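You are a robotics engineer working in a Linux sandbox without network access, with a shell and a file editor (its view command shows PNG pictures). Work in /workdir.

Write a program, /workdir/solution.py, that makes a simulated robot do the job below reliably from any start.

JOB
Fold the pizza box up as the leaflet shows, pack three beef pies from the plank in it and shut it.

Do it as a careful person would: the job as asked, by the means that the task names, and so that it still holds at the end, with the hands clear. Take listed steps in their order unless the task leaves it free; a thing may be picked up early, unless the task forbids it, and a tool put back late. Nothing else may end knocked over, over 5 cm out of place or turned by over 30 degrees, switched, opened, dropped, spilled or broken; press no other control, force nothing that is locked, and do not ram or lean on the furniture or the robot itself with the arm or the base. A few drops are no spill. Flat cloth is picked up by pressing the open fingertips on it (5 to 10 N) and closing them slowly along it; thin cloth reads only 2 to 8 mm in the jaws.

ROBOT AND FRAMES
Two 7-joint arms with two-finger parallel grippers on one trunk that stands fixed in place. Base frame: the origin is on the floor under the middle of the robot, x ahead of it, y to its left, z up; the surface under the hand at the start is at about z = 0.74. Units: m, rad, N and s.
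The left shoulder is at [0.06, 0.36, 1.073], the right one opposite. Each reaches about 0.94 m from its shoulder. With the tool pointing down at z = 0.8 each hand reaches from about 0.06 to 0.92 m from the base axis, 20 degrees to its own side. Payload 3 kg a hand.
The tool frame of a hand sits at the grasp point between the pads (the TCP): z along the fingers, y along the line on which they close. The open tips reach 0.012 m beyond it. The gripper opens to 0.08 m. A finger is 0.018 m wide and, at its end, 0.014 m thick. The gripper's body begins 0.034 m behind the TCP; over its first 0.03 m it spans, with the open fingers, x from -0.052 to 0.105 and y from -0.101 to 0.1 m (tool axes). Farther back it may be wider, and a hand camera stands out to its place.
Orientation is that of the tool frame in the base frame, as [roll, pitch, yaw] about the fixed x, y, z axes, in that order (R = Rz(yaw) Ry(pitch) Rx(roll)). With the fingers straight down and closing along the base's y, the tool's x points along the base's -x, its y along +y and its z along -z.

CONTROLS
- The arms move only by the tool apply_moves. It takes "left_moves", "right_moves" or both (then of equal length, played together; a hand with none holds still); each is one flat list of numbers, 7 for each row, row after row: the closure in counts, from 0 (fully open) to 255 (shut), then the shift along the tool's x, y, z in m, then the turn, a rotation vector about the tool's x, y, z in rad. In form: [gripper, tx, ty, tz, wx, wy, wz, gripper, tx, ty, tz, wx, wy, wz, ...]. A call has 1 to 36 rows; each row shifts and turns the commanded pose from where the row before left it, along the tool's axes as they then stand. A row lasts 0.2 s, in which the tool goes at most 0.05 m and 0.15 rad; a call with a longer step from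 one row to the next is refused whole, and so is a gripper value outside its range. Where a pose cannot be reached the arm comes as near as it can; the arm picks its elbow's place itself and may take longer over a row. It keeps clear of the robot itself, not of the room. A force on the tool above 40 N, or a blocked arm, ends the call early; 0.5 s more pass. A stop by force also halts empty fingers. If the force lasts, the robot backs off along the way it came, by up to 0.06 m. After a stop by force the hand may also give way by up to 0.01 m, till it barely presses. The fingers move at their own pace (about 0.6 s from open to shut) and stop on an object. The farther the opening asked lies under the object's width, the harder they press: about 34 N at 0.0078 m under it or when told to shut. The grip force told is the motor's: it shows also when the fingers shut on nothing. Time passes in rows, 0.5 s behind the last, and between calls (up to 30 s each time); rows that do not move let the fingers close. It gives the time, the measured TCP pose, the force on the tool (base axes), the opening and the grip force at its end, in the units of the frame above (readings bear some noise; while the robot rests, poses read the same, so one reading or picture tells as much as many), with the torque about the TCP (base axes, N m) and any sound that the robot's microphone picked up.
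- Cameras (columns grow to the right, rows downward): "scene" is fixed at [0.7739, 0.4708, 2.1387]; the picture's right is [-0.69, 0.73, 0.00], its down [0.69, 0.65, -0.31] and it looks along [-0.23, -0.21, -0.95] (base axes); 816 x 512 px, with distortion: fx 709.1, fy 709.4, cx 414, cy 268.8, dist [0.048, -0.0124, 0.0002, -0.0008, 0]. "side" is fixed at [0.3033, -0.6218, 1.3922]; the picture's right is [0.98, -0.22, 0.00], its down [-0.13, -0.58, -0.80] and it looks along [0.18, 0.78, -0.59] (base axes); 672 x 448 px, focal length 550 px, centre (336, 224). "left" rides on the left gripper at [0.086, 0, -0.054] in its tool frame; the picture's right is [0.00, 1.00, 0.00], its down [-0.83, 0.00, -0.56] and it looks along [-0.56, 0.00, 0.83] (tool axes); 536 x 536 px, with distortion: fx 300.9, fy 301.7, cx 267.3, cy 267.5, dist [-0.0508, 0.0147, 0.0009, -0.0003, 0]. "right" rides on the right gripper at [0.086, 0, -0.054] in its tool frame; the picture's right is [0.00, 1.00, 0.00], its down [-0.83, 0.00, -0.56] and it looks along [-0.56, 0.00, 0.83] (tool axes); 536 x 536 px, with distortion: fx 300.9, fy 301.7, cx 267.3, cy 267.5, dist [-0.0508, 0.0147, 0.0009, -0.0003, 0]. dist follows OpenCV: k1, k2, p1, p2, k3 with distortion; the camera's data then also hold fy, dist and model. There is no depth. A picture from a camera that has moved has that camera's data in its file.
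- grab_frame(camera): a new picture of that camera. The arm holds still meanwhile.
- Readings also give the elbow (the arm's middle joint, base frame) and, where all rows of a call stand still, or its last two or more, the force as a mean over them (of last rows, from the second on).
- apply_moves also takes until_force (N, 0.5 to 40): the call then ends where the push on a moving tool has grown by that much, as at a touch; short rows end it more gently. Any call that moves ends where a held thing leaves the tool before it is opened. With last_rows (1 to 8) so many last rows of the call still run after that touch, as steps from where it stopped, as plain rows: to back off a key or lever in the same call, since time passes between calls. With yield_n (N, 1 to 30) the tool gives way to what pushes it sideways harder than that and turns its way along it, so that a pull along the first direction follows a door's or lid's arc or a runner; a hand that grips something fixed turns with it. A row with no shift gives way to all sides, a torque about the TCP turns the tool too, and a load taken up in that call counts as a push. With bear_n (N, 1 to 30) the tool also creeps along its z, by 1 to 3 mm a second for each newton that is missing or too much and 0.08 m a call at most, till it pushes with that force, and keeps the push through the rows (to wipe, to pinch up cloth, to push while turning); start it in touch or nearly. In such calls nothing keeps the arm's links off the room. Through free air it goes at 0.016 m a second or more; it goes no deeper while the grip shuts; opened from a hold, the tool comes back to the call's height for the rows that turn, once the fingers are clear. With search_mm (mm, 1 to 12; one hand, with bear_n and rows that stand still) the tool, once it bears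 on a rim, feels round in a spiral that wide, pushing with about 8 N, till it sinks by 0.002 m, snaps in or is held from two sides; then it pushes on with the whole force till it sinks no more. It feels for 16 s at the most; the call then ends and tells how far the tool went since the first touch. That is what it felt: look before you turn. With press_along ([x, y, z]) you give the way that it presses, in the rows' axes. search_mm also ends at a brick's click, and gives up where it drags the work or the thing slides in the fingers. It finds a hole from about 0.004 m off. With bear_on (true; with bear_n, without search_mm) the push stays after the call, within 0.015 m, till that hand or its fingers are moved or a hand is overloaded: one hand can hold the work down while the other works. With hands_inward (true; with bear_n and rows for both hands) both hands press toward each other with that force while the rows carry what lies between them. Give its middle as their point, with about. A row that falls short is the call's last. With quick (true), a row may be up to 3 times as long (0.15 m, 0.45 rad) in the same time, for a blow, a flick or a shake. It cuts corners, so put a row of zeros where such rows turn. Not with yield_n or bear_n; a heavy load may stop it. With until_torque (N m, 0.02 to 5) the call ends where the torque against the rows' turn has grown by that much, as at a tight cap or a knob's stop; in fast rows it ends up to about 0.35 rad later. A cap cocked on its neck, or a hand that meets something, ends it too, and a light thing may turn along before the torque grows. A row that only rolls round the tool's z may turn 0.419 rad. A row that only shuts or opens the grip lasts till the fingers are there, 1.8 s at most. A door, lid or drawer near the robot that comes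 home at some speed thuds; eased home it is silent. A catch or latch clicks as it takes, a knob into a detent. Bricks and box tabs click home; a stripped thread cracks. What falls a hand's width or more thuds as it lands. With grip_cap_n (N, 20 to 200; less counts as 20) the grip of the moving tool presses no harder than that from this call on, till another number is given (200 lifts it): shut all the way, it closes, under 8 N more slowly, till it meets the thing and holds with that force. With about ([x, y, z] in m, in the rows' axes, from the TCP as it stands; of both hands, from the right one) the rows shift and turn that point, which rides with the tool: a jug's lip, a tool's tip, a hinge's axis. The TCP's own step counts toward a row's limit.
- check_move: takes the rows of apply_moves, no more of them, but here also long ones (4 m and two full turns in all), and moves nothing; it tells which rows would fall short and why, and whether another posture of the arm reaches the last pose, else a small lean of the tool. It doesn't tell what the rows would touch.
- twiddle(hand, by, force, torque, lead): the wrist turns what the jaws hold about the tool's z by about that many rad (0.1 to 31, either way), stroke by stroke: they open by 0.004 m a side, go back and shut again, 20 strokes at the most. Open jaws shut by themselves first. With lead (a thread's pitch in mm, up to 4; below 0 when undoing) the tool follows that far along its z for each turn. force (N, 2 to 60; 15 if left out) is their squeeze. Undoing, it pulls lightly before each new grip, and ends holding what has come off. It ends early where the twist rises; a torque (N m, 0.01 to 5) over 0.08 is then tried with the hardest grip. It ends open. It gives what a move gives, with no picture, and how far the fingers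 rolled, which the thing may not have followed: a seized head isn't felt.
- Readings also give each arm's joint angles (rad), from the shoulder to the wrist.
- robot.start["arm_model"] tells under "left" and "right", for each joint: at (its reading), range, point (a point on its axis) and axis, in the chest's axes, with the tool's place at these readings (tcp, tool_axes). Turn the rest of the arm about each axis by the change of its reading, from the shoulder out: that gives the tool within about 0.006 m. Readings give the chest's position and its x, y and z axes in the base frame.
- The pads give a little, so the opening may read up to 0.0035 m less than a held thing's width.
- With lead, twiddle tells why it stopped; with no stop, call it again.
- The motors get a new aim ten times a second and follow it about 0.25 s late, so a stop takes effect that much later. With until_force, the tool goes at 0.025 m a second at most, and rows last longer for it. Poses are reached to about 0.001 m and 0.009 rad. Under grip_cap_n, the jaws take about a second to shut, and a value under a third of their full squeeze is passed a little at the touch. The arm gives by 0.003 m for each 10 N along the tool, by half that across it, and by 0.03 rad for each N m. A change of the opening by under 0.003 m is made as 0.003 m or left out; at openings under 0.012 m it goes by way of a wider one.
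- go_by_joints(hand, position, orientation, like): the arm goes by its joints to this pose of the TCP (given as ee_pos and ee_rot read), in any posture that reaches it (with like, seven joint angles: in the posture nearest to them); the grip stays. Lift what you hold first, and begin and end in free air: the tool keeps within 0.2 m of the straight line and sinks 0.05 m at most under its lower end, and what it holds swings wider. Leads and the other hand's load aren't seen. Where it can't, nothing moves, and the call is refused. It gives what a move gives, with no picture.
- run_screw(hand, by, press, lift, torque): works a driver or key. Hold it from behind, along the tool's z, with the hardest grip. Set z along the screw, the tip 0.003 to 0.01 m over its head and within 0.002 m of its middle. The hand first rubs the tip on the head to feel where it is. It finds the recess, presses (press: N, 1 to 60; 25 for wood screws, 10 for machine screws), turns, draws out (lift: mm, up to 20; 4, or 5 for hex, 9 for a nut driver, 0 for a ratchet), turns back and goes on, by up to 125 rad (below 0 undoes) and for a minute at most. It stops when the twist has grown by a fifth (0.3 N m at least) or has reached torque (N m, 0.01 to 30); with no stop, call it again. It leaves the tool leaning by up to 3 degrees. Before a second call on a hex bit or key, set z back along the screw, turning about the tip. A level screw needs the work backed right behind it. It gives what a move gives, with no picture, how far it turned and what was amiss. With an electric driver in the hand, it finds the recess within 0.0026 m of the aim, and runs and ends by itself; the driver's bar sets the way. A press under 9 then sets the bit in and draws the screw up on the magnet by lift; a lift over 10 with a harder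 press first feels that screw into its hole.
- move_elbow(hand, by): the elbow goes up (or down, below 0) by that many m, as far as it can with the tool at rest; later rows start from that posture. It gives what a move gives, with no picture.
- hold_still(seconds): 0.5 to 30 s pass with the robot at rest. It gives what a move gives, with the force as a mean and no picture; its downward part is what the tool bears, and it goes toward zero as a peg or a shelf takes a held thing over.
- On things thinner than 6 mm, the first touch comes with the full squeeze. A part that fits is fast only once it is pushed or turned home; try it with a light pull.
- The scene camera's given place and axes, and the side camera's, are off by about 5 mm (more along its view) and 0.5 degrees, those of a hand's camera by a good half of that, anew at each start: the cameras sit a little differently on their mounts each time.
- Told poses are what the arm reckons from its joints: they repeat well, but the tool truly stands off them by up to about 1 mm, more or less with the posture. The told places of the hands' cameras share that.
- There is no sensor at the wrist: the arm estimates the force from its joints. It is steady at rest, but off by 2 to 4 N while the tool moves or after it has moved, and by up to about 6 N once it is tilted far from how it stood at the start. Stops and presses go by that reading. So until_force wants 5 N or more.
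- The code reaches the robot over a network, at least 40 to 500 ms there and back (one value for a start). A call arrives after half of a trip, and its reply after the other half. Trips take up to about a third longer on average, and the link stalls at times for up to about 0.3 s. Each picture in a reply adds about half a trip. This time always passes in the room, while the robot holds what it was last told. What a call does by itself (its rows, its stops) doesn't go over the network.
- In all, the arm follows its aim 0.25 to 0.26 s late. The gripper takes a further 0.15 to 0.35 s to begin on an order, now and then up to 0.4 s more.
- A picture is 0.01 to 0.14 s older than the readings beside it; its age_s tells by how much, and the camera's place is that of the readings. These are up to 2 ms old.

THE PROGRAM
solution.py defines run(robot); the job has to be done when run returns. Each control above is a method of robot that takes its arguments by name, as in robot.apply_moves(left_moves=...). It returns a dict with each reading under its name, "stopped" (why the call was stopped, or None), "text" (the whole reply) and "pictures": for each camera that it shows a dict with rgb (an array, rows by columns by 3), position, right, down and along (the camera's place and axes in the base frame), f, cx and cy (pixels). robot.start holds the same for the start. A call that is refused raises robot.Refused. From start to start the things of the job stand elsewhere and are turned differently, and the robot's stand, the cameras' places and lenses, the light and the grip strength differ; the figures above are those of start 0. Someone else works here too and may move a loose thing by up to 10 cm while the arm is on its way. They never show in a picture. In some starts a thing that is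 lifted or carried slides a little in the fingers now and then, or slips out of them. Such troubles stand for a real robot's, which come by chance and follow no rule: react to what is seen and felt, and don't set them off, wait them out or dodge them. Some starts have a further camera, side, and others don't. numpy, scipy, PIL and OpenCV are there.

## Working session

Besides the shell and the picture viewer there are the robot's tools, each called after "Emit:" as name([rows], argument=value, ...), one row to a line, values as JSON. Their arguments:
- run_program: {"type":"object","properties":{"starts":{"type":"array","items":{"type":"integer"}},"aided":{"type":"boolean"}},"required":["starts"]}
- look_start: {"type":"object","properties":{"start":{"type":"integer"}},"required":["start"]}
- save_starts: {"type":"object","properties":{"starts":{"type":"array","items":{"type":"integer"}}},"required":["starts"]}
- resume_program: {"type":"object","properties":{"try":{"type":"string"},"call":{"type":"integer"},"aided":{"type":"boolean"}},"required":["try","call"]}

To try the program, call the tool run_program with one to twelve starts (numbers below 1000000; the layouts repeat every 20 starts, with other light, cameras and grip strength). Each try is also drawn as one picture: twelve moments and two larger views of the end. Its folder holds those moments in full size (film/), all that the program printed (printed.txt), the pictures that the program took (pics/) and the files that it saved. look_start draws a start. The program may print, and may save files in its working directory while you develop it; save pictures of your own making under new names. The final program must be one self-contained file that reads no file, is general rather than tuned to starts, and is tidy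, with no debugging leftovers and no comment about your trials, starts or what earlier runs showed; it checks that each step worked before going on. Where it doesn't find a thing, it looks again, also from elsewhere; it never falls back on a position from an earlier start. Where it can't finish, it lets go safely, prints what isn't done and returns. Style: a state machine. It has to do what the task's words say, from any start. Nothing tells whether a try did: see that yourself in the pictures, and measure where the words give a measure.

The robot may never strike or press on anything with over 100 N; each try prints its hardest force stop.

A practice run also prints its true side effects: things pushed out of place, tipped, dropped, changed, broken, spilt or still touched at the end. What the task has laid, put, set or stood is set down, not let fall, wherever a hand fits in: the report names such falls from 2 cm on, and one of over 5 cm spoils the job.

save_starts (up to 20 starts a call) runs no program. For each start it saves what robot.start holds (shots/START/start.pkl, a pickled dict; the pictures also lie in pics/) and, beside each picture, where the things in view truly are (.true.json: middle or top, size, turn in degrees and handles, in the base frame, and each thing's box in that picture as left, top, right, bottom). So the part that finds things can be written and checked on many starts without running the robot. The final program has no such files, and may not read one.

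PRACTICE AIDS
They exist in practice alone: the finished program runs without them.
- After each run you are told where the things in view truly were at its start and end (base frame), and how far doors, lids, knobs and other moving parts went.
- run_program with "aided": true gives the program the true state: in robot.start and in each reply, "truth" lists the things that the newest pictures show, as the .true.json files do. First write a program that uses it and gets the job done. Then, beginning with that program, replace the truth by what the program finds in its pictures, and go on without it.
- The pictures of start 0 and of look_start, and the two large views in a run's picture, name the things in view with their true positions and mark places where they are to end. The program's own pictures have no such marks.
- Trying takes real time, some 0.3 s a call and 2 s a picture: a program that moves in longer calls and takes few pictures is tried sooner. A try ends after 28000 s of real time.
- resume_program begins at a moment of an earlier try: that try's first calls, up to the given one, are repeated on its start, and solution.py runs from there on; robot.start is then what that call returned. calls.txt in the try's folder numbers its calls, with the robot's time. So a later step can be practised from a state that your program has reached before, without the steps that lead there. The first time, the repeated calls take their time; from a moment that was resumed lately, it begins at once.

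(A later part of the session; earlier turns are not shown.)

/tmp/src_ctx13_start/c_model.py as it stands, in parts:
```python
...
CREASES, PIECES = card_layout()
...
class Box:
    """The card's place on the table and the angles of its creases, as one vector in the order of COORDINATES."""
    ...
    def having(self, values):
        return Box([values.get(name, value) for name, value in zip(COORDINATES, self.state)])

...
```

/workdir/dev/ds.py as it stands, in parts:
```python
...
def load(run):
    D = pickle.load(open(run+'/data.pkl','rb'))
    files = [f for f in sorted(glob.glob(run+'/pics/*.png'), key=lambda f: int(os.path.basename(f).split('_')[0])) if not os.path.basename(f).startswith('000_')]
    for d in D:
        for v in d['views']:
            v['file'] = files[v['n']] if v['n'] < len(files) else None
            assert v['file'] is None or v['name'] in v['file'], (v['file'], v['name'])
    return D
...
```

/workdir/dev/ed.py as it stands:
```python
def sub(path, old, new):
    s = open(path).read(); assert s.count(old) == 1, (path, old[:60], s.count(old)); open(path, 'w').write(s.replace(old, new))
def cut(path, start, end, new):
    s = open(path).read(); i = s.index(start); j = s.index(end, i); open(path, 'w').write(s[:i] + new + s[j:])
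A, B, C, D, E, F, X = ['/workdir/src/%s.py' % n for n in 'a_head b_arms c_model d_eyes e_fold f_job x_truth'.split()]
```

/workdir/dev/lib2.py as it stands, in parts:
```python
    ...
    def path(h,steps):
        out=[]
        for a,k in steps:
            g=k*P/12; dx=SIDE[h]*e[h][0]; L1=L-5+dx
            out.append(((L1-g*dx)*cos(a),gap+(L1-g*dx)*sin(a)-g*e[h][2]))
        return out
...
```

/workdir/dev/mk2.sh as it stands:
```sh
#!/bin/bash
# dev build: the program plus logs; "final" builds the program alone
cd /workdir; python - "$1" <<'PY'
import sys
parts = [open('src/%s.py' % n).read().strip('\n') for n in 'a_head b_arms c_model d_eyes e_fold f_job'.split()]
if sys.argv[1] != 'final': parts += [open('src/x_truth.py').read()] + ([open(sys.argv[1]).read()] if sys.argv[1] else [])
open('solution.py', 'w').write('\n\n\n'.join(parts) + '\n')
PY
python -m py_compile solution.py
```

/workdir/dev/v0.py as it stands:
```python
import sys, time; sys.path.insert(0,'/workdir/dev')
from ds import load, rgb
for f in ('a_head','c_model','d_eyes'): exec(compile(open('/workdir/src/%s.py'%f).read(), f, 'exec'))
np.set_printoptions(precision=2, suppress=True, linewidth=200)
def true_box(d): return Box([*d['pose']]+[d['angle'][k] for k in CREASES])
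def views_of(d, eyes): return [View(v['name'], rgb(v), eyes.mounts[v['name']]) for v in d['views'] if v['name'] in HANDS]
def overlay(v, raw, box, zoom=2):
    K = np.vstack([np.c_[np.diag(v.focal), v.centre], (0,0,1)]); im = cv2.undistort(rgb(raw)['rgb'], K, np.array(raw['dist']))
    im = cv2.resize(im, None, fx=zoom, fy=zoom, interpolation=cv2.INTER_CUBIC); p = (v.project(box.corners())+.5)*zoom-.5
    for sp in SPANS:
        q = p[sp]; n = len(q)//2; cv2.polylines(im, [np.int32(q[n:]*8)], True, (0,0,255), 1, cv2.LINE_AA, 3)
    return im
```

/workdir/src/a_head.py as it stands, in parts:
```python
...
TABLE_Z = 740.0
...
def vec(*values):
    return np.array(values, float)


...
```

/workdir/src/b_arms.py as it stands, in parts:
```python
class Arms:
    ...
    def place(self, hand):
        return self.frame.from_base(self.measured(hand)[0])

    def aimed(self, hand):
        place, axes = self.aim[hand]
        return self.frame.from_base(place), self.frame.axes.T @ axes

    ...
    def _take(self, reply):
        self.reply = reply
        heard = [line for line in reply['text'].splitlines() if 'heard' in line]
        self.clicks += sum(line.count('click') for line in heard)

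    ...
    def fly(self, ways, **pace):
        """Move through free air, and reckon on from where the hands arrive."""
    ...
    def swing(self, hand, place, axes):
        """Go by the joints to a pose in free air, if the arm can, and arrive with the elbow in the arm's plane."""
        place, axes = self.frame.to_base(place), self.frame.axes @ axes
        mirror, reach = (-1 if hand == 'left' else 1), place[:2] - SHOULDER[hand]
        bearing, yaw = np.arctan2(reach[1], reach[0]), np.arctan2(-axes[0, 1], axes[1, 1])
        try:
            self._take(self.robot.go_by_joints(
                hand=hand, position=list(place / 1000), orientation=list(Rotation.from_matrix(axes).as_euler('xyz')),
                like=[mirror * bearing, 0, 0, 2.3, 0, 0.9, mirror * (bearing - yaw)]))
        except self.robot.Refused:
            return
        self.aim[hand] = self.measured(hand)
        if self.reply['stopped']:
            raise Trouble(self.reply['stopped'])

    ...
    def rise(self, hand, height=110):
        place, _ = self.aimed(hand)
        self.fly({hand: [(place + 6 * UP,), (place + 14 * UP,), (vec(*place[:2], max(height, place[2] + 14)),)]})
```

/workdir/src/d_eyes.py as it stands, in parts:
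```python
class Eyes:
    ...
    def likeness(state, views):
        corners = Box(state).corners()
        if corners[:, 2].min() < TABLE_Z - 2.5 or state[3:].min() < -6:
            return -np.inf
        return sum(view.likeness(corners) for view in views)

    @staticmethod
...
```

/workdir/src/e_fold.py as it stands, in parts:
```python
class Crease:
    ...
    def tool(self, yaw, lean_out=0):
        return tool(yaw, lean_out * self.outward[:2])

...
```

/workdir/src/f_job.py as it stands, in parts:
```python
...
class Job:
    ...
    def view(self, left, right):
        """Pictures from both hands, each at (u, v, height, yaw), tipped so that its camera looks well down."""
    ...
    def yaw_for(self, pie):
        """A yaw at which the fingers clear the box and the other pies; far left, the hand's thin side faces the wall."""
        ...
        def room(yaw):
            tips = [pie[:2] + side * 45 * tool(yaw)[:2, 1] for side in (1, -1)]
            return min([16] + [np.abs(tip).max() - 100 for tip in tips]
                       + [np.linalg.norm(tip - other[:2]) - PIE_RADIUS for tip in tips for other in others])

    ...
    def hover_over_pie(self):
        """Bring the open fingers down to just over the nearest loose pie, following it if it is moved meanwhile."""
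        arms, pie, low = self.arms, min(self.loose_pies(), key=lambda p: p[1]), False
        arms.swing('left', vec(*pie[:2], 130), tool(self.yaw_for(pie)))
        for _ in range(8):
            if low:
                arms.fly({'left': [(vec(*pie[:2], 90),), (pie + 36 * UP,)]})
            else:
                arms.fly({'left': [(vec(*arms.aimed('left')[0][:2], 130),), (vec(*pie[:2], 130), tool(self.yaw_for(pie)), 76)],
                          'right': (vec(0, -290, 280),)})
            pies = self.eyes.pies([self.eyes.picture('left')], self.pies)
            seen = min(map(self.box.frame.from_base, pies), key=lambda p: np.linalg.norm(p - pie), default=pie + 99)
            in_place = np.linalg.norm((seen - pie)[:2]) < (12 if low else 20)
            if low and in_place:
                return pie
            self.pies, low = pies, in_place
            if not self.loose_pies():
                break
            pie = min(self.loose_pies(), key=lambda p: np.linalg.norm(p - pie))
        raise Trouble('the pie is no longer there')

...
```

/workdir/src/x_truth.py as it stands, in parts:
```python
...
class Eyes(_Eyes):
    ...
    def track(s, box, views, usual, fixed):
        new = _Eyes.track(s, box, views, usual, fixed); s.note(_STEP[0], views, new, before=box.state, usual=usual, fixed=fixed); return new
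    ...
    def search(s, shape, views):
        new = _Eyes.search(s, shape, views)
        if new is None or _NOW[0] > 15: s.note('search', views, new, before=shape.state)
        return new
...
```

```bash
cd /workdir && sed -n '/^170 /,/^262 /p' runs/131_start70/trace.txt | cut -c1-200
```

```text
170 fall_out/fold_side l[75 131 140] e[-0.6 0.2 -0.1] F[0 -1 1] w40.0 g0 r[-76 -131 139] e[-0.4 -0.2 -0.9] F[-0 1 0] w39.6 g0 elb 16 -3 y293 q3 0.1 0.2 
174 view/look l[71 19 200] e[0.6 -0.8 0.5] F[-1 3 1] w79.9 g0 r[70 -280 200] e[-0.2 0 0.4] F[0 1 -1] w79.6 g0 elb 21 -14 y244 q3 0.3 0.0 
178 view/look l[-0 69 200] e[-0.4 -0.5 0 ] F[-0 -0 0] w79.9 g0 r[-0 -220 201] e[-0.2 -0.3 1.2] F[-0 1 0] w79.6 g0 elb 31 -7 y284 q3 0.3 0.1 
181 fold_ears/ears r[ 0 -189 140] e[0.3 0.8 -0.4] F[-0 1 1] w0.0 g24 l[0 176 140] e[0 1.1 0.2] F[-0 -2 1] w79.9 g0 elb 22 -7 y324 q3 0.3 0.1 
183 press/fold_ears l[-0 175 18] e[-0.4 -0.1 -0.3] F[-0 0 3] w79.9 g0 elb 41 -7 y306 q3 0.2 0.1 
185 press/fold_ears l[0 175 15] e[0.1 -0.3 9.4] F[-8 4 26] w79.9 g1 elb 41 -7 y306 q3 0.2 0.1 
186 fold_ears/ears r[121 -149 29] e[0.6 0.2 0.9] F[0 -0 1] w0.0 g24 elb 41 -22 y306 q3 0.2 0.1 
190 fold_ears/ears r[64 -57 30] e[-0.6 -0.3 -1 ] F[-1 2 0] w0.0 g24 elb 41 -27 y306 q3 0.2 0.1 fBe=158 fS=82
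197 fold_ears/ears r[55 -129 90] e[-1.1 -0.9 -0.3] F[-0 1 1] w0.0 g24 elb 41 -20 y306 q3 0.2 0.1 fBe=91 fS=79
200 fold_ears/ears r[-121 -148 28] e[-0 1 -0] F[1 2 1] w0.0 g24 elb 41 1 y306 q3 0.2 -0.2 
203 fold_ears/ears r[-64 -58 30] e[0.9 -0.6 -0.2] F[0 1 -1] w0.0 g24 elb 41 -18 y306 q3 0.2 0.1 nBe=157 nS=79
210 fold_ears/ears r[-55 -129 90] e[0.5 -0.6 -0.5] F[-0 1 -0] w0.0 g24 elb 41 -17 y306 q3 0.2 0.2 nBe=91 nS=76
212 fold_ears/ears r[ 0 -191 120] e[0.1 -0.5 0.1] F[-0 1 -0] w0.0 g24 elb 41 -16 y306 q3 0.2 0.2 
213 rise/fold_ears l[0 175 109] e[0 0.3 -0.6] F[1 1 0] w79.9 g0 elb 31 -16 y323 q3 0.3 0.2 
216 view/look l[71 20 201] e[0.7 0.3 0.9] F[-2 1 1] w79.9 g0 r[69 -279 199] e[-0.8 1.3 -0.6] F[-1 2 1] w79.6 g0 elb 18 -19 y242 q3 0.3 0.1 
220 view/look l[-0 69 200] e[-0.3 -0.6 -0.3] F[-1 0 0] w79.9 g0 r[ 0 -221 200] e[0.1 -0.9 0 ] F[-1 1 1] w79.6 g0 elb 29 -11 y281 q3 0.2 0.2 
224 fold_ears/ears r[ 0 -190 140] e[0 0.4 0.5] F[-1 1 1] w0.0 g23 l[-0 174 140] e[-0.4 -0.7 0 ] F[-0 0 1] w79.9 g0 elb 21 -12 y322 q3 0.3 0.2 
225 press/fold_ears l[1 176 18] e[1 0.5 0.1] F[-0 0 2] w79.9 g0 elb 39 -11 y305 q3 0.2 0.2 
227 press/fold_ears l[1 175 15] e[0.6 0.4 9.1] F[-4 4 25] w79.9 g1 elb 39 -11 y304 q3 0.2 0.2 
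229 fold_ears/ears r[122 -149 28] e[1.5 -0.2 -0.2] F[1 1 -0] w0.0 g22 elb 39 -36 y304 q3 0.2 0.2 
233 fold_ears/ears r[64 -57 31] e[-1.1 -0.1 0.7] F[-1 1 -1] w0.0 g22 elb 39 -41 y304 q3 0.2 0.2 fBe=156
240 fold_ears/ears r[55 -128 90] e[-0.9 -0.4 0.2] F[-0 -0 -0] w0.0 g23 elb 39 -33 y304 q3 0.2 0.2 fBe=92 fS=78
242 fold_ears/ears r[-121 -148 28] e[-0.3 1.4 -0 ] F[-1 0 1] w0.0 g22 elb 39 -8 y304 q3 0.2 -0.1 
245 fold_ears/ears r[-64 -58 30] e[0.8 -1.1 -0.4] F[1 -0 0] w0.0 g22 elb 39 -30 y304 q3 0.2 0.1 nBe=156
252 fold_ears/ears r[-56 -129 90] e[0.1 -1.1 0 ] F[1 2 -0] w0.0 g22 elb 39 -26 y304 q3 0.2 0.3 nBe=92 nS=74
254 fold_ears/ears r[ 0 -191 120] e[0.1 -0.7 0.3] F[-0 1 -0] w0.0 g23 elb 39 -24 y304 q3 0.2 0.3 
256 rise/fold_ears l[-1 175 109] e[-0.7 0.1 -0.5] F[-0 1 0] w79.9 g0 elb 30 -24 y322 q3 0.3 0.3 
258 view/look l[70 21 200] e[0.3 1.3 0.2] F[-1 -0 0] w79.9 g0 r[69 -280 199] e[-0.8 0.3 -0.6] F[1 1 2] w79.9 g0 elb 17 -27 y241 q3 0.3 0.2 
262 view/look l[0 69 200] e[0 -1.3 -0.1] F[-1 -1 1] w79.9 g0 r[ 1 -220 200] e[0.8 -0.5 0.4] F[-1 1 0] w79.9 g0 elb 28 -17 y280 q3 0.2 0.3 
```

Emit:
resume_program(try="130_start133", call=299, aided=true)

```text
start 133: the program ran to its end; ended at 729 s after 60 calls; force stops 2, the hardest at 40 N; side effects: none; picture: runs/132_start133/film.png
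truly, at the start (base frame, m): pizza box middle [0.462, -0.012, 0.741], turned -177.0 degrees; beef pie middle [0.536, 0.318, 0.766], turned -100.0 degrees; pizza box inside top [0.462, -0.014, 0.743], turned -177.0 degrees; beef pie middle [0.344, 0.354, 0.766], turned -20.0 degrees; beef pie middle [0.438, 0.324, 0.766], turned -60.0 degrees; pizza box back wall middle [0.468, -0.133, 0.741], turned to -0.0 degrees (shut 90.0, open 0.0); plank middle [0.439, 0.33, 0.746], turned 80.0 degrees; pizza box left side middle [0.578, -0.007, 0.741], turned to 0.0 degrees (shut 90.0, open 0.0); pizza box left back ear middle [0.584, -0.127, 0.741], turned to 0.0 degrees (shut 90.0, open 0.0); pizza box right side middle [0.347, -0.018, 0.741], turned to 0.0 degrees (shut 90.0, open 0.0); pizza box right back ear middle [0.353, -0.138, 0.741], turned to 0.0 degrees (shut 90.0, open 0.0); pizza box front wall middle [0.456, 0.108, 0.741], turned to -0.0 degrees (shut 90.0, open 0.0); pizza box lid middle [0.474, -0.248, 0.741], turned to 0.0 degrees (shut 90.0, open 0.0); box leaflet middle [0.769, -0.043, 0.873], turned -85.0 degrees; pizza box wall top middle [0.455, 0.136, 0.741], turned to -0.0 degrees (shut 90.0, open 0.0); pizza box left front ear middle [0.571, 0.116, 0.741], turned to -0.0 degrees (shut 90.0, open 0.0)
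truly, at the end (base frame, m): pizza box middle [0.441, 0.023, 0.741], turned -179.0 degrees; beef pie middle [0.399, 0.059, 0.757], turned -100.0 degrees; pizza box inside top [0.441, 0.021, 0.743], turned -179.0 degrees; beef pie middle [0.483, 0.059, 0.757], turned -60.0 degrees; beef pie middle [0.441, -0.003, 0.757], turned -44.0 degrees; pizza box wall top middle [0.44, 0.116, 0.79], turned to 80.3 degrees (shut 90.0, open 0.0); pizza box lid middle [0.441, 0.018, 0.789], turned to 89.7 degrees (shut 90.0, open 0.0); pizza box lid flap middle [0.44, 0.106, 0.77], turned to 99.8 degrees (shut 90.0, open 0.0); pizza box inner wall middle [0.44, 0.113, 0.767], turned to 98.7 degrees (shut 90.0, open 0.0); pizza box front wall middle [0.44, 0.12, 0.766], turned to 89.5 degrees (shut 90.0, open 0.0); pizza box right front ear middle [0.377, 0.116, 0.766], turned to 89.6 degrees (shut 90.0, open 0.0); pizza box left front ear middle [0.503, 0.117, 0.766], turned to 89.6 degrees (shut 90.0, open 0.0); pizza box right lid wing middle [0.353, 0.02, 0.771], turned to 87.6 degrees (shut 90.0, open 0.0); pizza box left lid wing middle [0.529, 0.023, 0.771], turned to 87.6 degrees (shut 90.0, open 0.0); pizza box back wall middle [0.442, -0.074, 0.766], turned to 90.4 degrees (shut 90.0, open 0.0); pizza box right side middle [0.349, 0.022, 0.766], turned to 89.1 degrees (shut 90.0, open 0.0)
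truly, parts that move: pizza box back wall turns from 90 (shut) to 0 (open) degrees: -0 at the start, -2.6 to 90.5 on the way, 90.4 at the end; pizza box left side turns from 90 (shut) to 0 (open) degrees: 0 at the start, 0 to 139 on the way, 89.1 at the end; pizza box left back ear turns from 90 (shut) to 0 (open) degrees: 0 at the start, -6.8 to 156.8 on the way, 89.9 at the end; pizza box right side turns from 90 (shut) to 0 (open) degrees: 0 at the start, 0 to 136.1 on the way, 89.1 at the end; pizza box right back ear turns from 90 (shut) to 0 (open) degrees: 0 at the start, -2.4 to 156.8 on the way, 89.9 at the end; pizza box front wall turns from 90 (shut) to 0 (open) degrees: -0 at the start, -0.4 to 90.6 on the way, 89.5 at the end; pizza box lid turns from 90 (shut) to 0 (open) degrees: 0 at the start, -1.9 to 89.7 on the way, 89.7 at the end; pizza box wall top turns from 90 (shut) to 0 (open) degrees: -0 at the start, -0.1 to 90.5 on the way, 80.3 at the end
The box is folded, packed and shut.
```

```bash
cd /workdir && R=$(ls -d runs/* | sort -V | tail -1); cat $R/log.txt | cut -c1-200; grep -E "swing|hover|carry|STOP|line_up|shut_lid" $R/trace.txt | cut -c1-200
```

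```text
find          t=614 box 441 -23 1.0 front=90 top=80 inner=99 back=36 lid=6 flap=106 fS=89 fW=43 fFe=90 fBe=87 nS=89 nW=39 nFe=90 nBe=91 !TRUE [ 0.6 -1.1 -0. ] nBe=0 back=0 flap=100
pack          t=651 box 441 -23 1.0 flap=105
shut          t=700 box 442 28 0.6 back=91 lid=74 fW=88 fBe=84 nW=88 nBe=85
shut          t=708 box 442 29 0.6 
press         t=728 box 442 23 0.6 lid=88
swing 619 _swing/hover_over_pie l[-91 379 130] e[0 0 0] F[-1 1 -0] w79.6 g0 elb -125 5 y236 q3 1.0 0.1 back=36 nBe=90
620 hover_over_pie/pack l[-90 378 130] e[0.3 -0.5 0.2] F[-1 1 0] w75.6 g0 r[-1 -290 280] e[-0.6 -0.1 -0.1] F[1 -0 -0] w79.6 g0 elb -124 3 y237 q3 1.0 0.0 
623 hover_over_pie/pack l[-90 380 61] e[0 0.5 -0.6] F[-1 1 1] w75.6 g0 elb -206 3 y153 q3 1.8 0.0 
631 carry/pack l[-90 379 65] e[0.4 -0.2 -0.4] F[-1 1 -2] w50.6 g1 elb -201 3 y158 q3 1.8 0.0 
633 carry/pack l[-41 153 66] e[-0.5 0.6 0.5] F[-0 0 -1] w50.7 g1 elb -207 3 y122 q3 2.0 0.0 
636 carry/pack l[0 -28 80] e[0.2 0.1 0.1] F[-1 2 0] w50.7 g1 elb -199 3 y80 q3 2.1 0.0 
637 carry/pack l[0 -28 48] e[0.2 -0.1 0 ] F[-2 1 -0] w50.7 g2 elb -201 3 y70 q3 2.1 0.0 
638 carry/pack l[0 -28 22] e[0.3 -0.4 1 ] F[-0 2 2] w51.0 g2 elb -202 3 y63 q3 2.2 0.0 
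swing 656 _swing/untwist l[0 69 269] e[0 0 0] F[-1 1 1] w79.8 g0 elb 11 6 y300 q3 0.2 0.1 
659 line_up/shut_lid l[-151 -224 215] e[-0.6 0.2 -0.3] F[-1 0 -0] w79.8 g0 r[150 -265 214] e[-0.4 -1.1 -0.6] F[-1 -0 -1] w79.6 g0 elb 40 -2 y180 q3 0.4 0.1 
661 shut_lid/shut l[-141 -253 145] e[-0.2 0.5 0.7] F[-2 -0 0] w0.0 g23 r[139 -252 146] e[-0 -0.3 0.3] F[0 0 -2] w0.0 g16 elb 27 -10 y138 q3 0.3 0.1 
664 shut_lid/shut l[-101 -245 155] e[-3.2 -0.9 0.1] F[-8 -0 1] w0.0 g23 r[99 -245 155] e[2.3 -0.4 -0.1] F[7 -1 -3] w0.0 g16 elb 26 -8 y145 q3 0.3 0.1 nW=88 fW=99
672 shut_lid/shut l[-99 -159 198] e[-1.4 -0.2 -0.6] F[-6 -0 -2] w0.0 g23 r[98 -159 199] e[1.8 -0.1 -0.1] F[6 -2 1] w0.0 g16 elb 20 -12 y211 q3 0.3 0.2 nW=95 lid=8 back=58
679 shut_lid/shut l[-99 -71 199] e[-0.8 -1.1 0.3] F[-6 -0 1] w0.0 g23 r[98 -70 199] e[2.2 -0.1 -0.1] F[5 -1 1] w0.0 g16 elb 7 -22 y263 q3 0.3 0.2 fW=95 nW=98 lid=28 back=68
687 shut_lid/shut l[-98 94 71] e[-0.2 0.4 -0.8] F[-5 0 -1] w0.0 g24 r[100 93 70] e[3.4 -0.2 -1.6] F[4 1 -0] w0.0 g16 elb 19 -47 y271 q3 0.0 0.2 nW=97 lid=74
689 shut_lid/shut l[-129 94 71] e[0.8 0 -0.2] F[-1 1 -0] w0.0 g24 r[132 94 70] e[1.7 -0.1 -1.8] F[-1 -1 -2] w0.0 g16 elb 19 -44 y272 q3 0.1 0.2 fW=87 nW=87
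692 fall_out/shut_lid l[-75 150 160] e[0.9 0.4 -0.4] F[-2 1 -0] w0.0 g23 r[76 -35 158] e[0.4 1.5 -1.7] F[-1 -1 -2] w0.0 g16 elb -15 -9 y328 q3 0.3 0.1 back=90
```

```bash
cd /workdir; ls dev; ls shots | head -3; python - <<'E'
import pickle,glob,numpy as np
p=sorted(glob.glob('shots/*/start.pkl'))[0]; s=pickle.load(open(p,'rb'))
np.set_printoptions(precision=3,suppress=True)
m=s['arm_model']['left']; print(p)
for k,v in m.items(): print(k,v)
E
grep -n "go_by_joints" runs/132_start133/calls.txt | cut -c1-300
python - <<'E'
import glob,json,re
# nearest pies of all layouts
rows={}
for f in glob.glob('/workdir/shots/*/pics/*scene.true.json')+glob.glob('/workdir/shots/*/*scene*.true.json'):
    n=int(re.search(r'shots/(\d+)',f).group(1)); t=json.load(open(f)); t=t if isinstance(t,list) else t.get('things',t)
    rows[n%20]=sorted([(round(1000*x['centre'][0]),round(1000*x['centre'][1])) for x in t if x['name']=='beef pie'])
for k in sorted(rows): print(k,rows[k],[round(((x-60)**2+(y-360)**2)**.5) for x,y in rows[k]])
E
```

```text
brief.sh
cam.py
ds.py
e1.py
e10.py
e11.py
e12.py
e13.py
e14.py
e15.py
e16.py
e17.py
e2.py
e3.py
e4.py
e5.py
e6.py
e7.py
e8.py
e9.py
ed.py
geo.py
last.sh
lib0.py
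lib1.py
lib2.py
lib3.py
lib4.py
maps.py
mk.sh
mk2.sh
mont.py
res.py
rs.py
run.py
tr.sh
v0.py
v1.py
v2.py
walls.py
x1.py
x2.py
x3.py
x4.py
x5.py
y1.py
y2.py
y3.py
0
1
10
shots/0/start.pkl
at [-0.58853, -0.44262, -0.00401, 2.66337, -0.00157, 0.92206, -0.59062]
range [[-2.86234, 2.86234], [-1.72788, 1.72788], [-2.86234, 2.86234], [0.10472, 3.03687], [-2.86234, 2.86234], [-0.57596, 3.12414], [-3.64774, 2.07694]]
point [[0.06, 0.36, 0.0], [0.06, 0.36, 0.0], [-0.0526, 0.2849, 0.2855], [0.0092, 0.3265, 0.3209], [0.3045, 0.5248, 0.1542], [0.3045, 0.5248, 0.1542], [0.3775, 0.5737, 0.0471]]
axis [[0.0, 0.0, -1.0], [-0.5551, 0.8318, 0.0], [0.3563, 0.2378, -0.9036], [-0.5581, 0.8298, -0.0017], [-0.6612, -0.4435, 0.6051], [-0.5574, 0.8303, -0.0005], [0.0007, 0.0011, 1.0]]
slides [False, False, False, False, False, False, False]
tcp [0.3774, 0.5736, -0.0529]
tool_axes [[-1.0, -0.0006, 0.0007], [-0.0006, 1.0, -0.0011], [-0.0007, -0.0011, -1.0]]
19:19 30.5 s go_by_joints
55:55 100.0 s go_by_joints
94:94 189.7 s go_by_joints
95:95 191.2 s go_by_joints
220:220 469.0 s go_by_joints
240:240 504.9 s go_by_joints
259:259 545.1 s go_by_joints
306:306 618.6 s go_by_joints
329:329 656.2 s go_by_joints
0 [(491, 568), (568, 506), (628, 427)] [479, 529, 572]
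1 [(501, 479), (598, 463), (689, 423)] [457, 548, 632]
2 [(446, 621), (544, 626), (641, 607)] [466, 552, 631]
3 [(401, 397), (492, 359), (589, 344)] [343, 432, 529]
4 [(466, 363), (558, 329), (656, 318)] [406, 499, 597]
5 [(364, 327), (462, 342), (560, 333)] [306, 402, 501]
6 [(384, 477), (481, 493), (572, 532)] [344, 442, 540]
7 [(470, 280), (508, 370), (524, 468)] [418, 448, 476]
8 [(472, 450), (529, 370), (566, 279)] [422, 469, 512]
9 [(441, 310), (537, 335), (635, 337)] [384, 478, 575]
10 [(484, 517), (581, 499), (680, 505)] [452, 539, 637]
11 [(578, 461), (676, 449), (774, 460)] [528, 622, 721]
12 [(361, 462), (448, 416), (544, 393)] [318, 392, 485]
13 [(344, 354), (438, 324), (536, 318)] [284, 380, 478]
14 [(506, 325), (533, 420), (583, 506)] [447, 477, 543]
15 [(378, 388), (436, 467), (513, 530)] [319, 391, 484]
16 [(421, 518), (445, 323), (445, 422)] [394, 387, 390]
17 [(354, 317), (452, 311), (546, 281)] [297, 395, 492]
18 [(461, 475), (559, 464), (652, 430)] [417, 510, 596]
19 [(425, 348), (507, 293), (600, 260)] [365, 452, 549]
```

```bash
cd /workdir && cat > dev/ik.py <<'E'
import pickle,numpy as np
from scipy.spatial.transform import Rotation as R
from scipy.optimize import least_squares
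m=pickle.load(open('/workdir/shots/0/start.pkl','rb'))['arm_model']['left']
at,P,A=map(np.array,(m['at'],m['point'],m['axis']))
def fk(q):
    T=np.eye(4); pts=[]
    for i in range(7):
        pts.append((T@np.r_[P[i],1])[:3]+[0,0,1.073])
        r=R.from_rotvec(A[i]/np.linalg.norm(A[i])*(q[i]-at[i])).as_matrix(); t=np.eye(4); t[:3,:3]=r; t[:3,3]=P[i]-r@P[i]; T=T@t
    return (T@np.r_[m['tcp'],1])[:3]+[0,0,1.073], T[:3,:3]@np.array(m['tool_axes']).T, pts
if __name__=='__main__':
    np.set_printoptions(precision=2,suppress=True)
    for lean in (0,10,20):
      for r in (250,284,306,345,390):
        out=[]
        for z in (130,61,30):
            Rt=R.from_rotvec([0,np.radians(lean),0]).as_matrix()@np.diag([-1,1,-1.])
            f=lambda x:(lambda p,Rr,_:np.r_[p-[.06+r/1e3,.36,.74+z/1e3],R.from_matrix(Rr.T@Rt).as_rotvec()])(*fk([0,x[0],0,x[1],0,x[2],0]))
            s=least_squares(f,[0,2.5,.8]); out.append(s.x)
        print(lean,r,*out)
E
python dev/ik.py; for d in runs/130_* runs/117_*; do echo -n "$d "; grep -E "hover_over_pie|carry|pack" $d/trace.txt | grep -o "elb [-0-9]*" | awk '{print $2}' | sort -n | sed -n '1p;$p' | tr '\n' ' '; echo; done
```

```text
0 250 [-0.48  3.19  0.43] [-0.02  3.15  0.01] [ 0.18  3.11 -0.15]
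0 284 [-0.35  3.09  0.4 ] [0.03 3.06 0.06] [ 0.2   3.02 -0.08]
0 306 [-0.27  3.02  0.4 ] [0.06 2.99 0.09] [ 0.22  2.96 -0.03]
0 345 [-0.16  2.9   0.4 ] [0.12 2.88 0.14] [0.26 2.85 0.04]
0 390 [-0.05  2.76  0.43] [0.2  2.74 0.21] [0.31 2.71 0.12]
10 250 [-0.39  3.08  0.64] [-0.03  3.06  0.29] [0.14 3.03 0.15]
10 284 [-0.28  2.97  0.62] [0.03 2.96 0.33] [0.18 2.93 0.21]
10 306 [-0.21  2.9   0.62] [0.07 2.89 0.36] [0.2  2.86 0.25]
10 345 [-0.1   2.78  0.64] [0.14 2.77 0.41] [0.25 2.75 0.31]
10 390 [0.01 2.64 0.67] [0.22 2.63 0.47] [0.32 2.61 0.39]
20 250 [-0.28  2.96  0.82] [0.01 2.94 0.53] [0.16 2.92 0.41]
20 284 [-0.18  2.85  0.82] [0.08 2.84 0.57] [0.2  2.82 0.47]
20 306 [-0.12  2.78  0.83] [0.12 2.77 0.6 ] [0.23 2.75 0.5 ]
20 345 [-0.02  2.66  0.85] [0.19 2.65 0.65] [0.29 2.63 0.57]
20 390 [0.09 2.51 0.89] [0.27 2.51 0.71] [0.36 2.49 0.64]
runs/130_start133 -18 69 
runs/130_start60 -44 27 
runs/130_start61 -43 29 
runs/130_start62 -52 21 
runs/130_start64 -44 8 
runs/130_start65 -38 7 
runs/130_start67 -42 22 
runs/130_start70 
runs/130_start71 -41 21 
runs/130_start74 -50 19 
runs/130_start76 -29 27 
runs/130_start79 -24 13 
runs/117_start32 -24 44 
runs/117_start37 -54 54 
runs/117_start38 -45 32 
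runs/117_start39 -14 25 
runs/117_start40 -44 26 
runs/117_start41 -36 27 
runs/117_start43 -36 27 
runs/117_start44 -39 8 
runs/117_start46 -28 42 
runs/117_start48 -37 18 
runs/117_start49 -20 24 
runs/117_start55 -8 60 
```

```bash
cd /workdir && python - <<'PY'
import sys; sys.path.insert(0,'dev')
from ed import *
sub(B, '''        """Go by the joints to a pose in free air, if the arm can, and arrive with the elbow in the arm's plane."""
''', '''        """Go by the joints to a pose in free air, if the arm can, and arrive with the elbow in the arm's plane.

        Close to the shoulder the elbow has to give way to one side; it is sent inward, away from the room.
        """
''')
sub(B, '''        try:
            self._take(self.robot.go_by_joints(''', '''        twist = float(np.linalg.norm(reach) < 335)
        try:
            self._take(self.robot.go_by_joints(''')
sub(B, "like=[mirror * bearing, 0, 0, 2.3, 0, 0.9, mirror * (bearing - yaw)]))", "like=[mirror * bearing - twist, -twist / 2, twist, 2.3, 0, 0.9, mirror * (bearing - yaw)]))")
sub(F, """        arms.swing('left', vec(*pie[:2], 130), tool(self.yaw_for(pie)))
""", "")
sub(F, """                arms.fly({'left': [(vec(*arms.aimed('left')[0][:2], 130),), (vec(*pie[:2], 130), tool(self.yaw_for(pie)), 76)],
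                          'right': (vec(0, -290, 280),)})
""", """                above = vec(*pie[:2], 130), tool(self.yaw_for(pie))
                if arms.place('left')[2] < 120:
                    arms.rise('left', 130)
                arms.swing('left', *above)
                arms.fly({'left': above + (76,), 'right': (vec(0, -290, 280),)})
""")
PY
sed -n 1,40p dev/v2.py; cat dev/ds.py | head -30
```

```text
exec(open('/workdir/dev/v0.py').read())
def ev(run):
    D = load(run); e = Eyes(None); t0 = time.time(); b = true_box(D[0]); out = []
    f = e.search(Box(np.zeros(len(COORDINATES))), views_of(D[0], e)); out.append('%s search %s %.0fs'%(run[-8:], f and (f.state-b.state)[:3], time.time()-t0))
    box = e.calibrate(f, views_of(D[1], e)); out[-1] += ' calib %s'%(box.state-b.state)[:3]; errs = []; allp = []
    for d in D[1:]:
        if any(v['file'] is None for v in d['views']): continue
        V = views_of(d, e); P = e.pies(V, []); T = np.array(d['pies']).reshape(-1,3)
        if d['tag'] == 'held':
            v = d['views'][0]; ax = np.array([v['right'], v['down'], v['along']]); tcp = 1000*np.array(v['position'])+ax.T@(0, .086*830-.054*560, .086*560+.054*830)
            out.append('   held %s %.2f'%(e.holds_pie(V[0], tcp), np.median(V[0].sample(V[0].yellow, V[0].project(tcp+8*np.mgrid[-1:2,-1:2,:1].reshape(3,-1).T)[None])))); continue
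        E = [min((p-t for t in T), key=np.linalg.norm, default=vec(99,99,99)) for p in P]
        if d['tag'] in ('calib','pie','pack') or any(np.abs(x[:2]).max() > 8 for x in E): out.append('   %-10s %d/%d '%(d['tag'], len(P), len(T))+' '.join(str(x.round(0)) for x in E))
    return '\n'.join(out)
if __name__ == '__main__':
    from multiprocessing import Pool
    cv2.setNumThreads(1); print('\n'.join(Pool(2).map(ev, sys.argv[1:], 1)).replace('. ',' '))
import pickle, glob, os, json, cv2, numpy as np
def load(run):
    D = pickle.load(open(run+'/data.pkl','rb'))
    files = [f for f in sorted(glob.glob(run+'/pics/*.png'), key=lambda f: int(os.path.basename(f).split('_')[0])) if not os.path.basename(f).startswith('000_')]
    for d in D:
        for v in d['views']:
            v['file'] = files[v['n']] if v['n'] < len(files) else None
            assert v['file'] is None or v['name'] in v['file'], (v['file'], v['name'])
    return D
def rgb(v): return dict(v, rgb=cv2.imread(v['file'])[..., ::-1].copy())
```

```bash
cd /workdir && cat dev/v0.py | head -30; cat > /tmp/a.py <<'E'
exec(open('/workdir/dev/v0.py').read())
D = load('runs/131_start70'); d = D[2]; print(d['tag'], d['usual'])
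e = Eyes(None); e.mounts = d['mounts']; V = views_of(d, e)
b = true_box(d); print('true', b.state.round(0), e.likeness(b.state, V)); print('seen', d['seen'].round(0), e.likeness(d['seen'], V))
for name in ('far back ear','near back ear'):
    print(name, [int(e.likeness(Box(d['seen']).having({name:a}).state, V).clip(-1,1e9) if False else max(-1,e.likeness(Box(d['seen']).having({name:a}).state, V))) for a in range(0,126,10)])
print('before', d['before'].round(0), 'usual', e.likeness(Box(d['before']).having(d['usual']).state, V))
ims=[cv2.imread(v['file']) for v in d['views']]; cv2.imwrite('/tmp/m.png', np.vstack([np.hstack(ims[:2]),np.hstack(ims[2:])]))
E
python /tmp/a.py
```

```text
import sys, time; sys.path.insert(0,'/workdir/dev')
from ds import load, rgb
for f in ('a_head','c_model','d_eyes'): exec(compile(open('/workdir/src/%s.py'%f).read(), f, 'exec'))
np.set_printoptions(precision=2, suppress=True, linewidth=200)
def true_box(d): return Box([*d['pose']]+[d['angle'][k] for k in CREASES])
def views_of(d, eyes): return [View(v['name'], rgb(v), eyes.mounts[v['name']]) for v in d['views'] if v['name'] in HANDS]
def overlay(v, raw, box, zoom=2):
    K = np.vstack([np.c_[np.diag(v.focal), v.centre], (0,0,1)]); im = cv2.undistort(rgb(raw)['rgb'], K, np.array(raw['dist']))
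    im = cv2.resize(im, None, fx=zoom, fy=zoom, interpolation=cv2.INTER_CUBIC); p = (v.project(box.corners())+.5)*zoom-.5
    for sp in SPANS:
        q = p[sp]; n = len(q)//2; cv2.polylines(im, [np.int32(q[n:]*8)], True, (0,0,255), 1, cv2.LINE_AA, 3)
    return im
back_ears {'far back ear': 91, 'near back ear': 91}
true [519. -19.   0.  -0.  -0.   0.   0.  -0.   0.  79.   0. -10.  91.  76.   0.  -1.  91.] -inf
seen [520. -19.  -0.  -1.   2.   0.  -0.   0.   1.  80.   1. -11.  -6.  76.   0.  -0.   9.] -inf
far back ear [-1, -1, -1, -1, -1, -1, -1, -1, -1, -1, -1, -1, -1]
near back ear [-1, -1, -1, -1, -1, -1, -1, -1, -1, -1, -1, -1, -1]
before [519. -18.  -0.  -1.   2.   0.  -0.   0.   1.  87.   1. -10. -10.  82.   0.  -0.   0.] usual -inf
```

```bash
cd /workdir && python - <<'PY'
import sys; sys.path.insert(0,'dev')
from ed import *
sub(D, '''        corners = Box(state).corners()
        if corners[:, 2].min() < TABLE_Z - 2.5 or state[3:].min() < -6:
            return -np.inf
        return sum(view.likeness(corners) for view in views)
''', '''        """How well the pictures show the card so; sinking into the table or bending backward counts against it."""
        corners = Box(state).corners()
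        amiss = max(0, TABLE_Z - 2.5 - corners[:, 2].min()) + np.maximum(0, -6 - state[3:]).sum()
        return sum(view.likeness(corners) for view in views) - 300 * amiss
''')
PY
cat > dev/v3.py <<'E'
exec(open('/workdir/dev/v0.py').read())
def ev(run):
    D = load(run); out = []; n = 0
    for d in D:
        if 'usual' not in d or 'pose' not in d or any(v['file'] is None for v in d['views']): continue
        e = Eyes(None); e.mounts = d['mounts']; V = views_of(d, e); b = e.track(Box(d['before']), V, d['usual'], d['fixed']); n += 1
        if b is None or d['seen'] is None: out.append('  %s new %s old %s'%(d['tag'], b is not None, d['seen'] is not None)); continue
        t = true_box(d); diff = [k for k in CREASES if abs(b.angle[k]-Box(d['seen']).angle[k]) > 3]
        if diff or np.abs(b.state-d['seen'])[:3].max() > 1: out.append('  %s %s '%(d['tag'], (b.state-t.state)[:3].round(1))+' '.join('%s new %.0f old %.0f true %.0f;'%(k, b.angle[k], Box(d['seen']).angle[k], t.angle[k]) for k in diff))
    return '\n'.join(['%s %d'%(run, n)]+out)
if __name__ == '__main__':
    from multiprocessing import Pool
    cv2.setNumThreads(1); print('\n'.join(Pool(2).map(ev, sys.argv[1:], 1)))
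E
time timeout 560 python dev/v3.py runs/131_start70 runs/130_start70 runs/130_start65 runs/130_start71 runs/130_start62 runs/130_start79
```

```text
runs/131_start70 4
  back_ears [ 0.2  0.7 -0.3] far back ear new 90 old -6 true 91; near back ear new 90 old 9 true 91;
runs/130_start70 8
  sides [ 0.2  0.5 -0.3] far front ear new -10 old -0 true -10;
  sides [ 0.   0.5 -0.3] far front ear new -10 old -0 true -10;
  sides [ 0.1  0.4 -0.2] far front ear new -10 old -0 true -10;
  sides [ 0.1  0.6 -0.3] far front ear new -10 old -0 true -10;
runs/130_start65 19
runs/130_start71 21
runs/130_start62 24
runs/130_start79 19
real	0m56.148s
user	1m46.299s
sys	0m0.359s
```

```bash
cd /workdir && dev/mk2.sh
```

```text
(no output)
```

Emit:
run_program(starts=[153,57,85,52,75,90,91,63,66,68,69,58], aided=true)

```text
start 153: the program ran to its end; ended at 662 s after 324 calls; force stops 0; side effects: none; picture: runs/133_start153/film.png
truly, at the start (base frame, m): pizza box middle [0.462, -0.012, 0.741], turned -177.0 degrees; beef pie middle [0.536, 0.319, 0.766], turned -100.0 degrees; pizza box inside top [0.462, -0.014, 0.743], turned -177.0 degrees; beef pie middle [0.343, 0.354, 0.766], turned -20.0 degrees; beef pie middle [0.438, 0.325, 0.766], turned -60.0 degrees; plank middle [0.439, 0.33, 0.746], turned 80.0 degrees; pizza box left side middle [0.578, -0.006, 0.741], turned to 0.0 degrees (shut 90.0, open 0.0); pizza box front wall middle [0.456, 0.108, 0.741], turned to -0.0 degrees (shut 90.0, open 0.0); pizza box wall top middle [0.455, 0.136, 0.741], turned to -0.0 degrees (shut 90.0, open 0.0); pizza box left front ear middle [0.571, 0.116, 0.741], turned to -0.0 degrees (shut 90.0, open 0.0); pizza box right side middle [0.347, -0.018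, 0.741], turned to 0.0 degrees (shut 90.0, open 0.0); pizza box back wall middle [0.468, -0.133, 0.741], turned to -0.0 degrees (shut 90.0, open 0.0); pizza box inner wall middle [0.453, 0.163, 0.741], turned to 0.0 degrees (shut 90.0, open 0.0); pizza box left back ear middle [0.584, -0.126, 0.741], turned to 0.0 degrees (shut 90.0, open 0.0); pizza box right front ear middle [0.341, 0.104, 0.741], turned to -0.0 degrees (shut 90.0, open 0.0); box leaflet middle [0.769, -0.042, 0.873], turned -85.0 degrees
truly, at the end (base frame, m): pizza box middle [0.439, 0.029, 0.741], turned -180.0 degrees; beef pie middle [0.396, 0.064, 0.757], turned -101.0 degrees; pizza box inside top [0.439, 0.027, 0.743], turned -180.0 degrees; beef pie middle [0.48, 0.064, 0.757], turned -60.0 degrees; beef pie middle [0.438, 0.003, 0.757], turned -42.0 degrees; pizza box wall top middle [0.438, 0.123, 0.79], turned to 80.0 degrees (shut 90.0, open 0.0); pizza box lid middle [0.439, 0.025, 0.79], turned to 89.5 degrees (shut 90.0, open 0.0); pizza box lid flap middle [0.438, 0.113, 0.77], turned to 99.4 degrees (shut 90.0, open 0.0); pizza box inner wall middle [0.438, 0.119, 0.767], turned to 99.1 degrees (shut 90.0, open 0.0); pizza box front wall middle [0.438, 0.126, 0.766], turned to 89.5 degrees (shut 90.0, open 0.0); pizza box left front ear middle [0.501, 0.123, 0.766], turned to 89.6 degrees (shut 90.0, open 0.0); pizza box right front ear middle [0.375, 0.122, 0.766], turned to 89.6 degrees (shut 90.0, open 0.0); pizza box left lid wing middle [0.526, 0.028, 0.771], turned to 87.6 degrees (shut 90.0, open 0.0); pizza box right lid wing middle [0.351, 0.027, 0.771], turned to 87.6 degrees (shut 90.0, open 0.0); pizza box back wall middle [0.439, -0.067, 0.766], turned to 90.4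 degrees (shut 90.0, open 0.0); pizza box left side middle [0.53, 0.029, 0.766], turned to 89.1 degrees (shut 90.0, open 0.0)
truly, parts that move: pizza box left side turns from 90 (shut) to 0 (open) degrees: 0 at the start, 0 to 138.6 on the way, 89.1 at the end; pizza box front wall turns from 90 (shut) to 0 (open) degrees: -0 at the start, -0 to 90.6 on the way, 89.5 at the end; pizza box wall top turns from 90 (shut) to 0 (open) degrees: -0 at the start, -0.2 to 89 on the way, 80 at the end; pizza box left front ear turns from 90 (shut) to 0 (open) degrees: -0 at the start, -6.1 to 155.9 on the way, 89.6 at the end; pizza box right side turns from 90 (shut) to 0 (open) degrees: 0 at the start, 0 to 134.9 on the way, 89.1 at the end; pizza box back wall turns from 90 (shut) to 0 (open) degrees: -0 at the start, -0.6 to 90.5 on the way, 90.4 at the end; pizza box inner wall turns from 90 (shut) to 0 (open) degrees: 0 at the start, 0 to 108.9 on the way, 99.1 at the end; pizza box left back ear turns from 90 (shut) to 0 (open) degrees: 0 at the start, -6.3 to 157.6 on the way, 90.2 at the end
The box is folded, packed and shut.

start 57: the program ran to its end; ended at 747 s after 347 calls; force stops 0; side effects: none; picture: runs/133_start57/film.png
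truly, at the start (base frame, m): pizza box middle [0.484, 0.005, 0.741], turned -178.0 degrees; beef pie middle [0.546, 0.28, 0.766], turned 159.0 degrees; pizza box inside top [0.484, 0.003, 0.743], turned -178.0 degrees; beef pie middle [0.452, 0.311, 0.766], turned 119.0 degrees; beef pie middle [0.354, 0.317, 0.766], turned 79.0 degrees; box leaflet middle [0.746, -0.045, 0.873], turned -82.0 degrees; pizza box left side middle [0.599, 0.009, 0.741], turned to 0.0 degrees (shut 90.0, open 0.0); pizza box left back ear middle [0.604, -0.111, 0.741], turned to 0.0 degrees (shut 90.0, open 0.0); pizza box left front ear middle [0.594, 0.131, 0.741], turned to -0.0 degrees (shut 90.0, open 0.0); pizza box back wall middle [0.488, -0.116, 0.741], turned to -0.0 degrees (shut 90.0, open 0.0); pizza box left lid wing middle [0.599, -0.231, 0.741], turned to 0.0 degrees (shut 90.0, open 0.0); pizza box front wall middle [0.479, 0.125, 0.741], turned to -0.0 degrees (shut 90.0, open 0.0); plank middle [0.451, 0.305, 0.746], turned -101.0 degrees; pizza box lid middle [0.493, -0.231, 0.741], turned to 0.0 degrees (shut 90.0, open 0.0); pizza box wall top middle [0.478, 0.153, 0.741], turned to -0.0 degrees (shut 90.0, open 0.0); pizza box inner wall middle [0.477, 0.18, 0.741], turned to 0.0 degrees (shut 90.0, open 0.0)
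truly, at the end (base frame, m): pizza box middle [0.442, -0.001, 0.741], turned -178.0 degrees; beef pie middle [0.4, 0.031, 0.757], turned 161.0 degrees; pizza box inside top [0.442, -0.003, 0.743], turned -178.0 degrees; beef pie middle [0.485, 0.034, 0.757], turned 79.0 degrees; beef pie middle [0.442, -0.027, 0.757], turned 121.0 degrees; pizza box wall top middle [0.439, 0.092, 0.79], turned to 80.1 degrees (shut 90.0, open 0.0); pizza box lid middle [0.442, -0.006, 0.789], turned to 89.7 degrees (shut 90.0, open 0.0); pizza box lid flap middle [0.439, 0.082, 0.77], turned to 99.8 degrees (shut 90.0, open 0.0); pizza box inner wall middle [0.439, 0.088, 0.767], turned to 98.9 degrees (shut 90.0, open 0.0); pizza box front wall middle [0.439, 0.095, 0.766], turned to 89.5 degrees (shut 90.0, open 0.0); pizza box left front ear middle [0.502, 0.094, 0.766], turned to 89.6 degrees (shut 90.0, open 0.0); pizza box right front ear middle [0.376, 0.09, 0.766], turned to 89.6 degrees (shut 90.0, open 0.0); pizza box left lid wing middle [0.53, 0.0, 0.771], turned to 87.6 degrees (shut 90.0, open 0.0); pizza box right lid wing middle [0.354, -0.006, 0.771], turned to 87.6 degrees (shut 90.0, open 0.0); pizza box left side middle [0.534, 0.001, 0.766], turned to 89.1 degrees (shut 90.0, open 0.0); pizza box back wall middle [0.445, -0.098, 0.766], turned to 90.3 degrees (shut 90.0, open 0.0)
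truly, parts that move: pizza box left side turns from 90 (shut) to 0 (open) degrees: 0 at the start, 0 to 137.7 on the way, 89.1 at the end; pizza box left back ear turns from 90 (shut) to 0 (open) degrees: 0 at the start, -4.8 to 156.3 on the way, 89.8 at the end; pizza box left front ear turns from 90 (shut) to 0 (open) degrees: -0 at the start, -4.6 to 157.1 on the way, 89.6 at the end; pizza box back wall turns from 90 (shut) to 0 (open) degrees: -0 at the start, -0.6 to 90.5 on the way, 90.3 at the end; pizza box left lid wing turns from 90 (shut) to 0 (open) degrees: 0 at the start, 0 to 100.5 on the way, 87.6 at the end; pizza box front wall turns from 90 (shut) to 0 (open) degrees: -0 at the start, -0 to 90.7 on the way, 89.5 at the end; pizza box lid turns from 90 (shut) to 0 (open) degrees: 0 at the start, -1.9 to 89.7 on the way, 89.7 at the end; pizza box wall top turns from 90 (shut) to 0 (open) degrees: -0 at the start, -0.2 to 84.4 on the way, 80.1 at the end
The box is folded, packed and shut.

start 85: the program ran to its end; ended at 741 s after 334 calls; force stops 0; side effects: none; picture: runs/133_start85/film.png
truly, at the start (base frame, m): pizza box middle [0.467, 0.004, 0.741], turned 159.0 degrees; beef pie middle [0.364, 0.327, 0.766], turned 92.0 degrees; pizza box inside top [0.467, 0.003, 0.743], turned 159.0 degrees; beef pie middle [0.462, 0.342, 0.766], turned 132.0 degrees; beef pie middle [0.56, 0.333, 0.766], turned 172.0 degrees; pizza box left front ear middle [0.618, 0.078, 0.741], turned to -0.0 degrees (shut 90.0, open 0.0); pizza box left side middle [0.575, -0.036, 0.741], turned to 0.0 degrees (shut 90.0, open 0.0); box leaflet middle [0.855, -0.004, 0.873], turned -74.0 degrees; pizza box front wall middle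 [0.51, 0.117, 0.741], turned to -0.0 degrees (shut 90.0, open 0.0); pizza box wall top middle [0.519, 0.143, 0.741], turned to -0.0 degrees (shut 90.0, open 0.0); pizza box inner wall middle [0.529, 0.168, 0.741], turned to 0.0 degrees (shut 90.0, open 0.0); plank middle [0.462, 0.336, 0.746], turned -88.0 degrees; pizza box left back ear middle [0.533, -0.149, 0.741], turned to 0.0 degrees (shut 90.0, open 0.0); pizza box back wall middle [0.425, -0.109, 0.741], turned to -0.0 degrees (shut 90.0, open 0.0); pizza box right front ear middle [0.402, 0.16, 0.741], turned to -0.0 degrees (shut 90.0, open 0.0); pizza box right side middle [0.359, 0.045, 0.741], turned to 0.0 degrees (shut 90.0, open 0.0)
truly, at the end (base frame, m): pizza box middle [0.437, 0.023, 0.741], turned -179.0 degrees; beef pie middle [0.394, 0.056, 0.757], turned 93.0 degrees; pizza box inside top [0.437, 0.021, 0.743], turned -179.0 degrees; beef pie middle [0.479, 0.058, 0.757], turned 172.0 degrees; beef pie middle [0.436, -0.002, 0.757], turned 122.0 degrees; pizza box wall top middle [0.434, 0.116, 0.79], turned to 82.5 degrees (shut 90.0, open 0.0); pizza box lid middle [0.437, 0.018, 0.789], turned to 89.7 degrees (shut 90.0, open 0.0); pizza box lid flap middle [0.435, 0.106, 0.77], turned to 99.3 degrees (shut 90.0, open 0.0); pizza box inner wall middle [0.434, 0.113, 0.767], turned to 96.5 degrees (shut 90.0, open 0.0); pizza box front wall middle [0.434, 0.12, 0.766], turned to 89.4 degrees (shut 90.0, open 0.0); pizza box left front ear middle [0.497, 0.118, 0.766], turned to 89.6 degrees (shut 90.0, open 0.0); pizza box right front ear middle [0.372, 0.115, 0.766], turned to 89.6 degrees (shut 90.0, open 0.0); pizza box left lid wing middle [0.524, 0.023, 0.771], turned to 87.6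 degrees (shut 90.0, open 0.0); pizza box right lid wing middle [0.349, 0.019, 0.771], turned to 87.6 degrees (shut 90.0, open 0.0); pizza box back wall middle [0.439, -0.074, 0.766], turned to 90.3 degrees (shut 90.0, open 0.0); pizza box left side middle [0.528, 0.025, 0.766], turned to 89.1 degrees (shut 90.0, open 0.0)
truly, parts that move: pizza box left front ear turns from 90 (shut) to 0 (open) degrees: -0 at the start, -6.7 to 157.3 on the way, 89.6 at the end; pizza box left side turns from 90 (shut) to 0 (open) degrees: 0 at the start, 0 to 139 on the way, 89.1 at the end; pizza box front wall turns from 90 (shut) to 0 (open) degrees: -0 at the start, -0.8 to 90.6 on the way, 89.4 at the end; pizza box wall top turns from 90 (shut) to 0 (open) degrees: -0 at the start, -0.2 to 95.9 on the way, 82.5 at the end; pizza box inner wall turns from 90 (shut) to 0 (open) degrees: 0 at the start, 0 to 105.2 on the way, 96.5 at the end; pizza box left back ear turns from 90 (shut) to 0 (open) degrees: 0 at the start, -6.8 to 157 on the way, 89.8 at the end; pizza box back wall turns from 90 (shut) to 0 (open) degrees: -0 at the start, -2.6 to 90.5 on the way, 90.3 at the end; pizza box right front ear turns from 90 (shut) to 0 (open) degrees: -0 at the start, -3.3 to 157 on the way, 89.6 at the end
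The box is folded, packed and shut.

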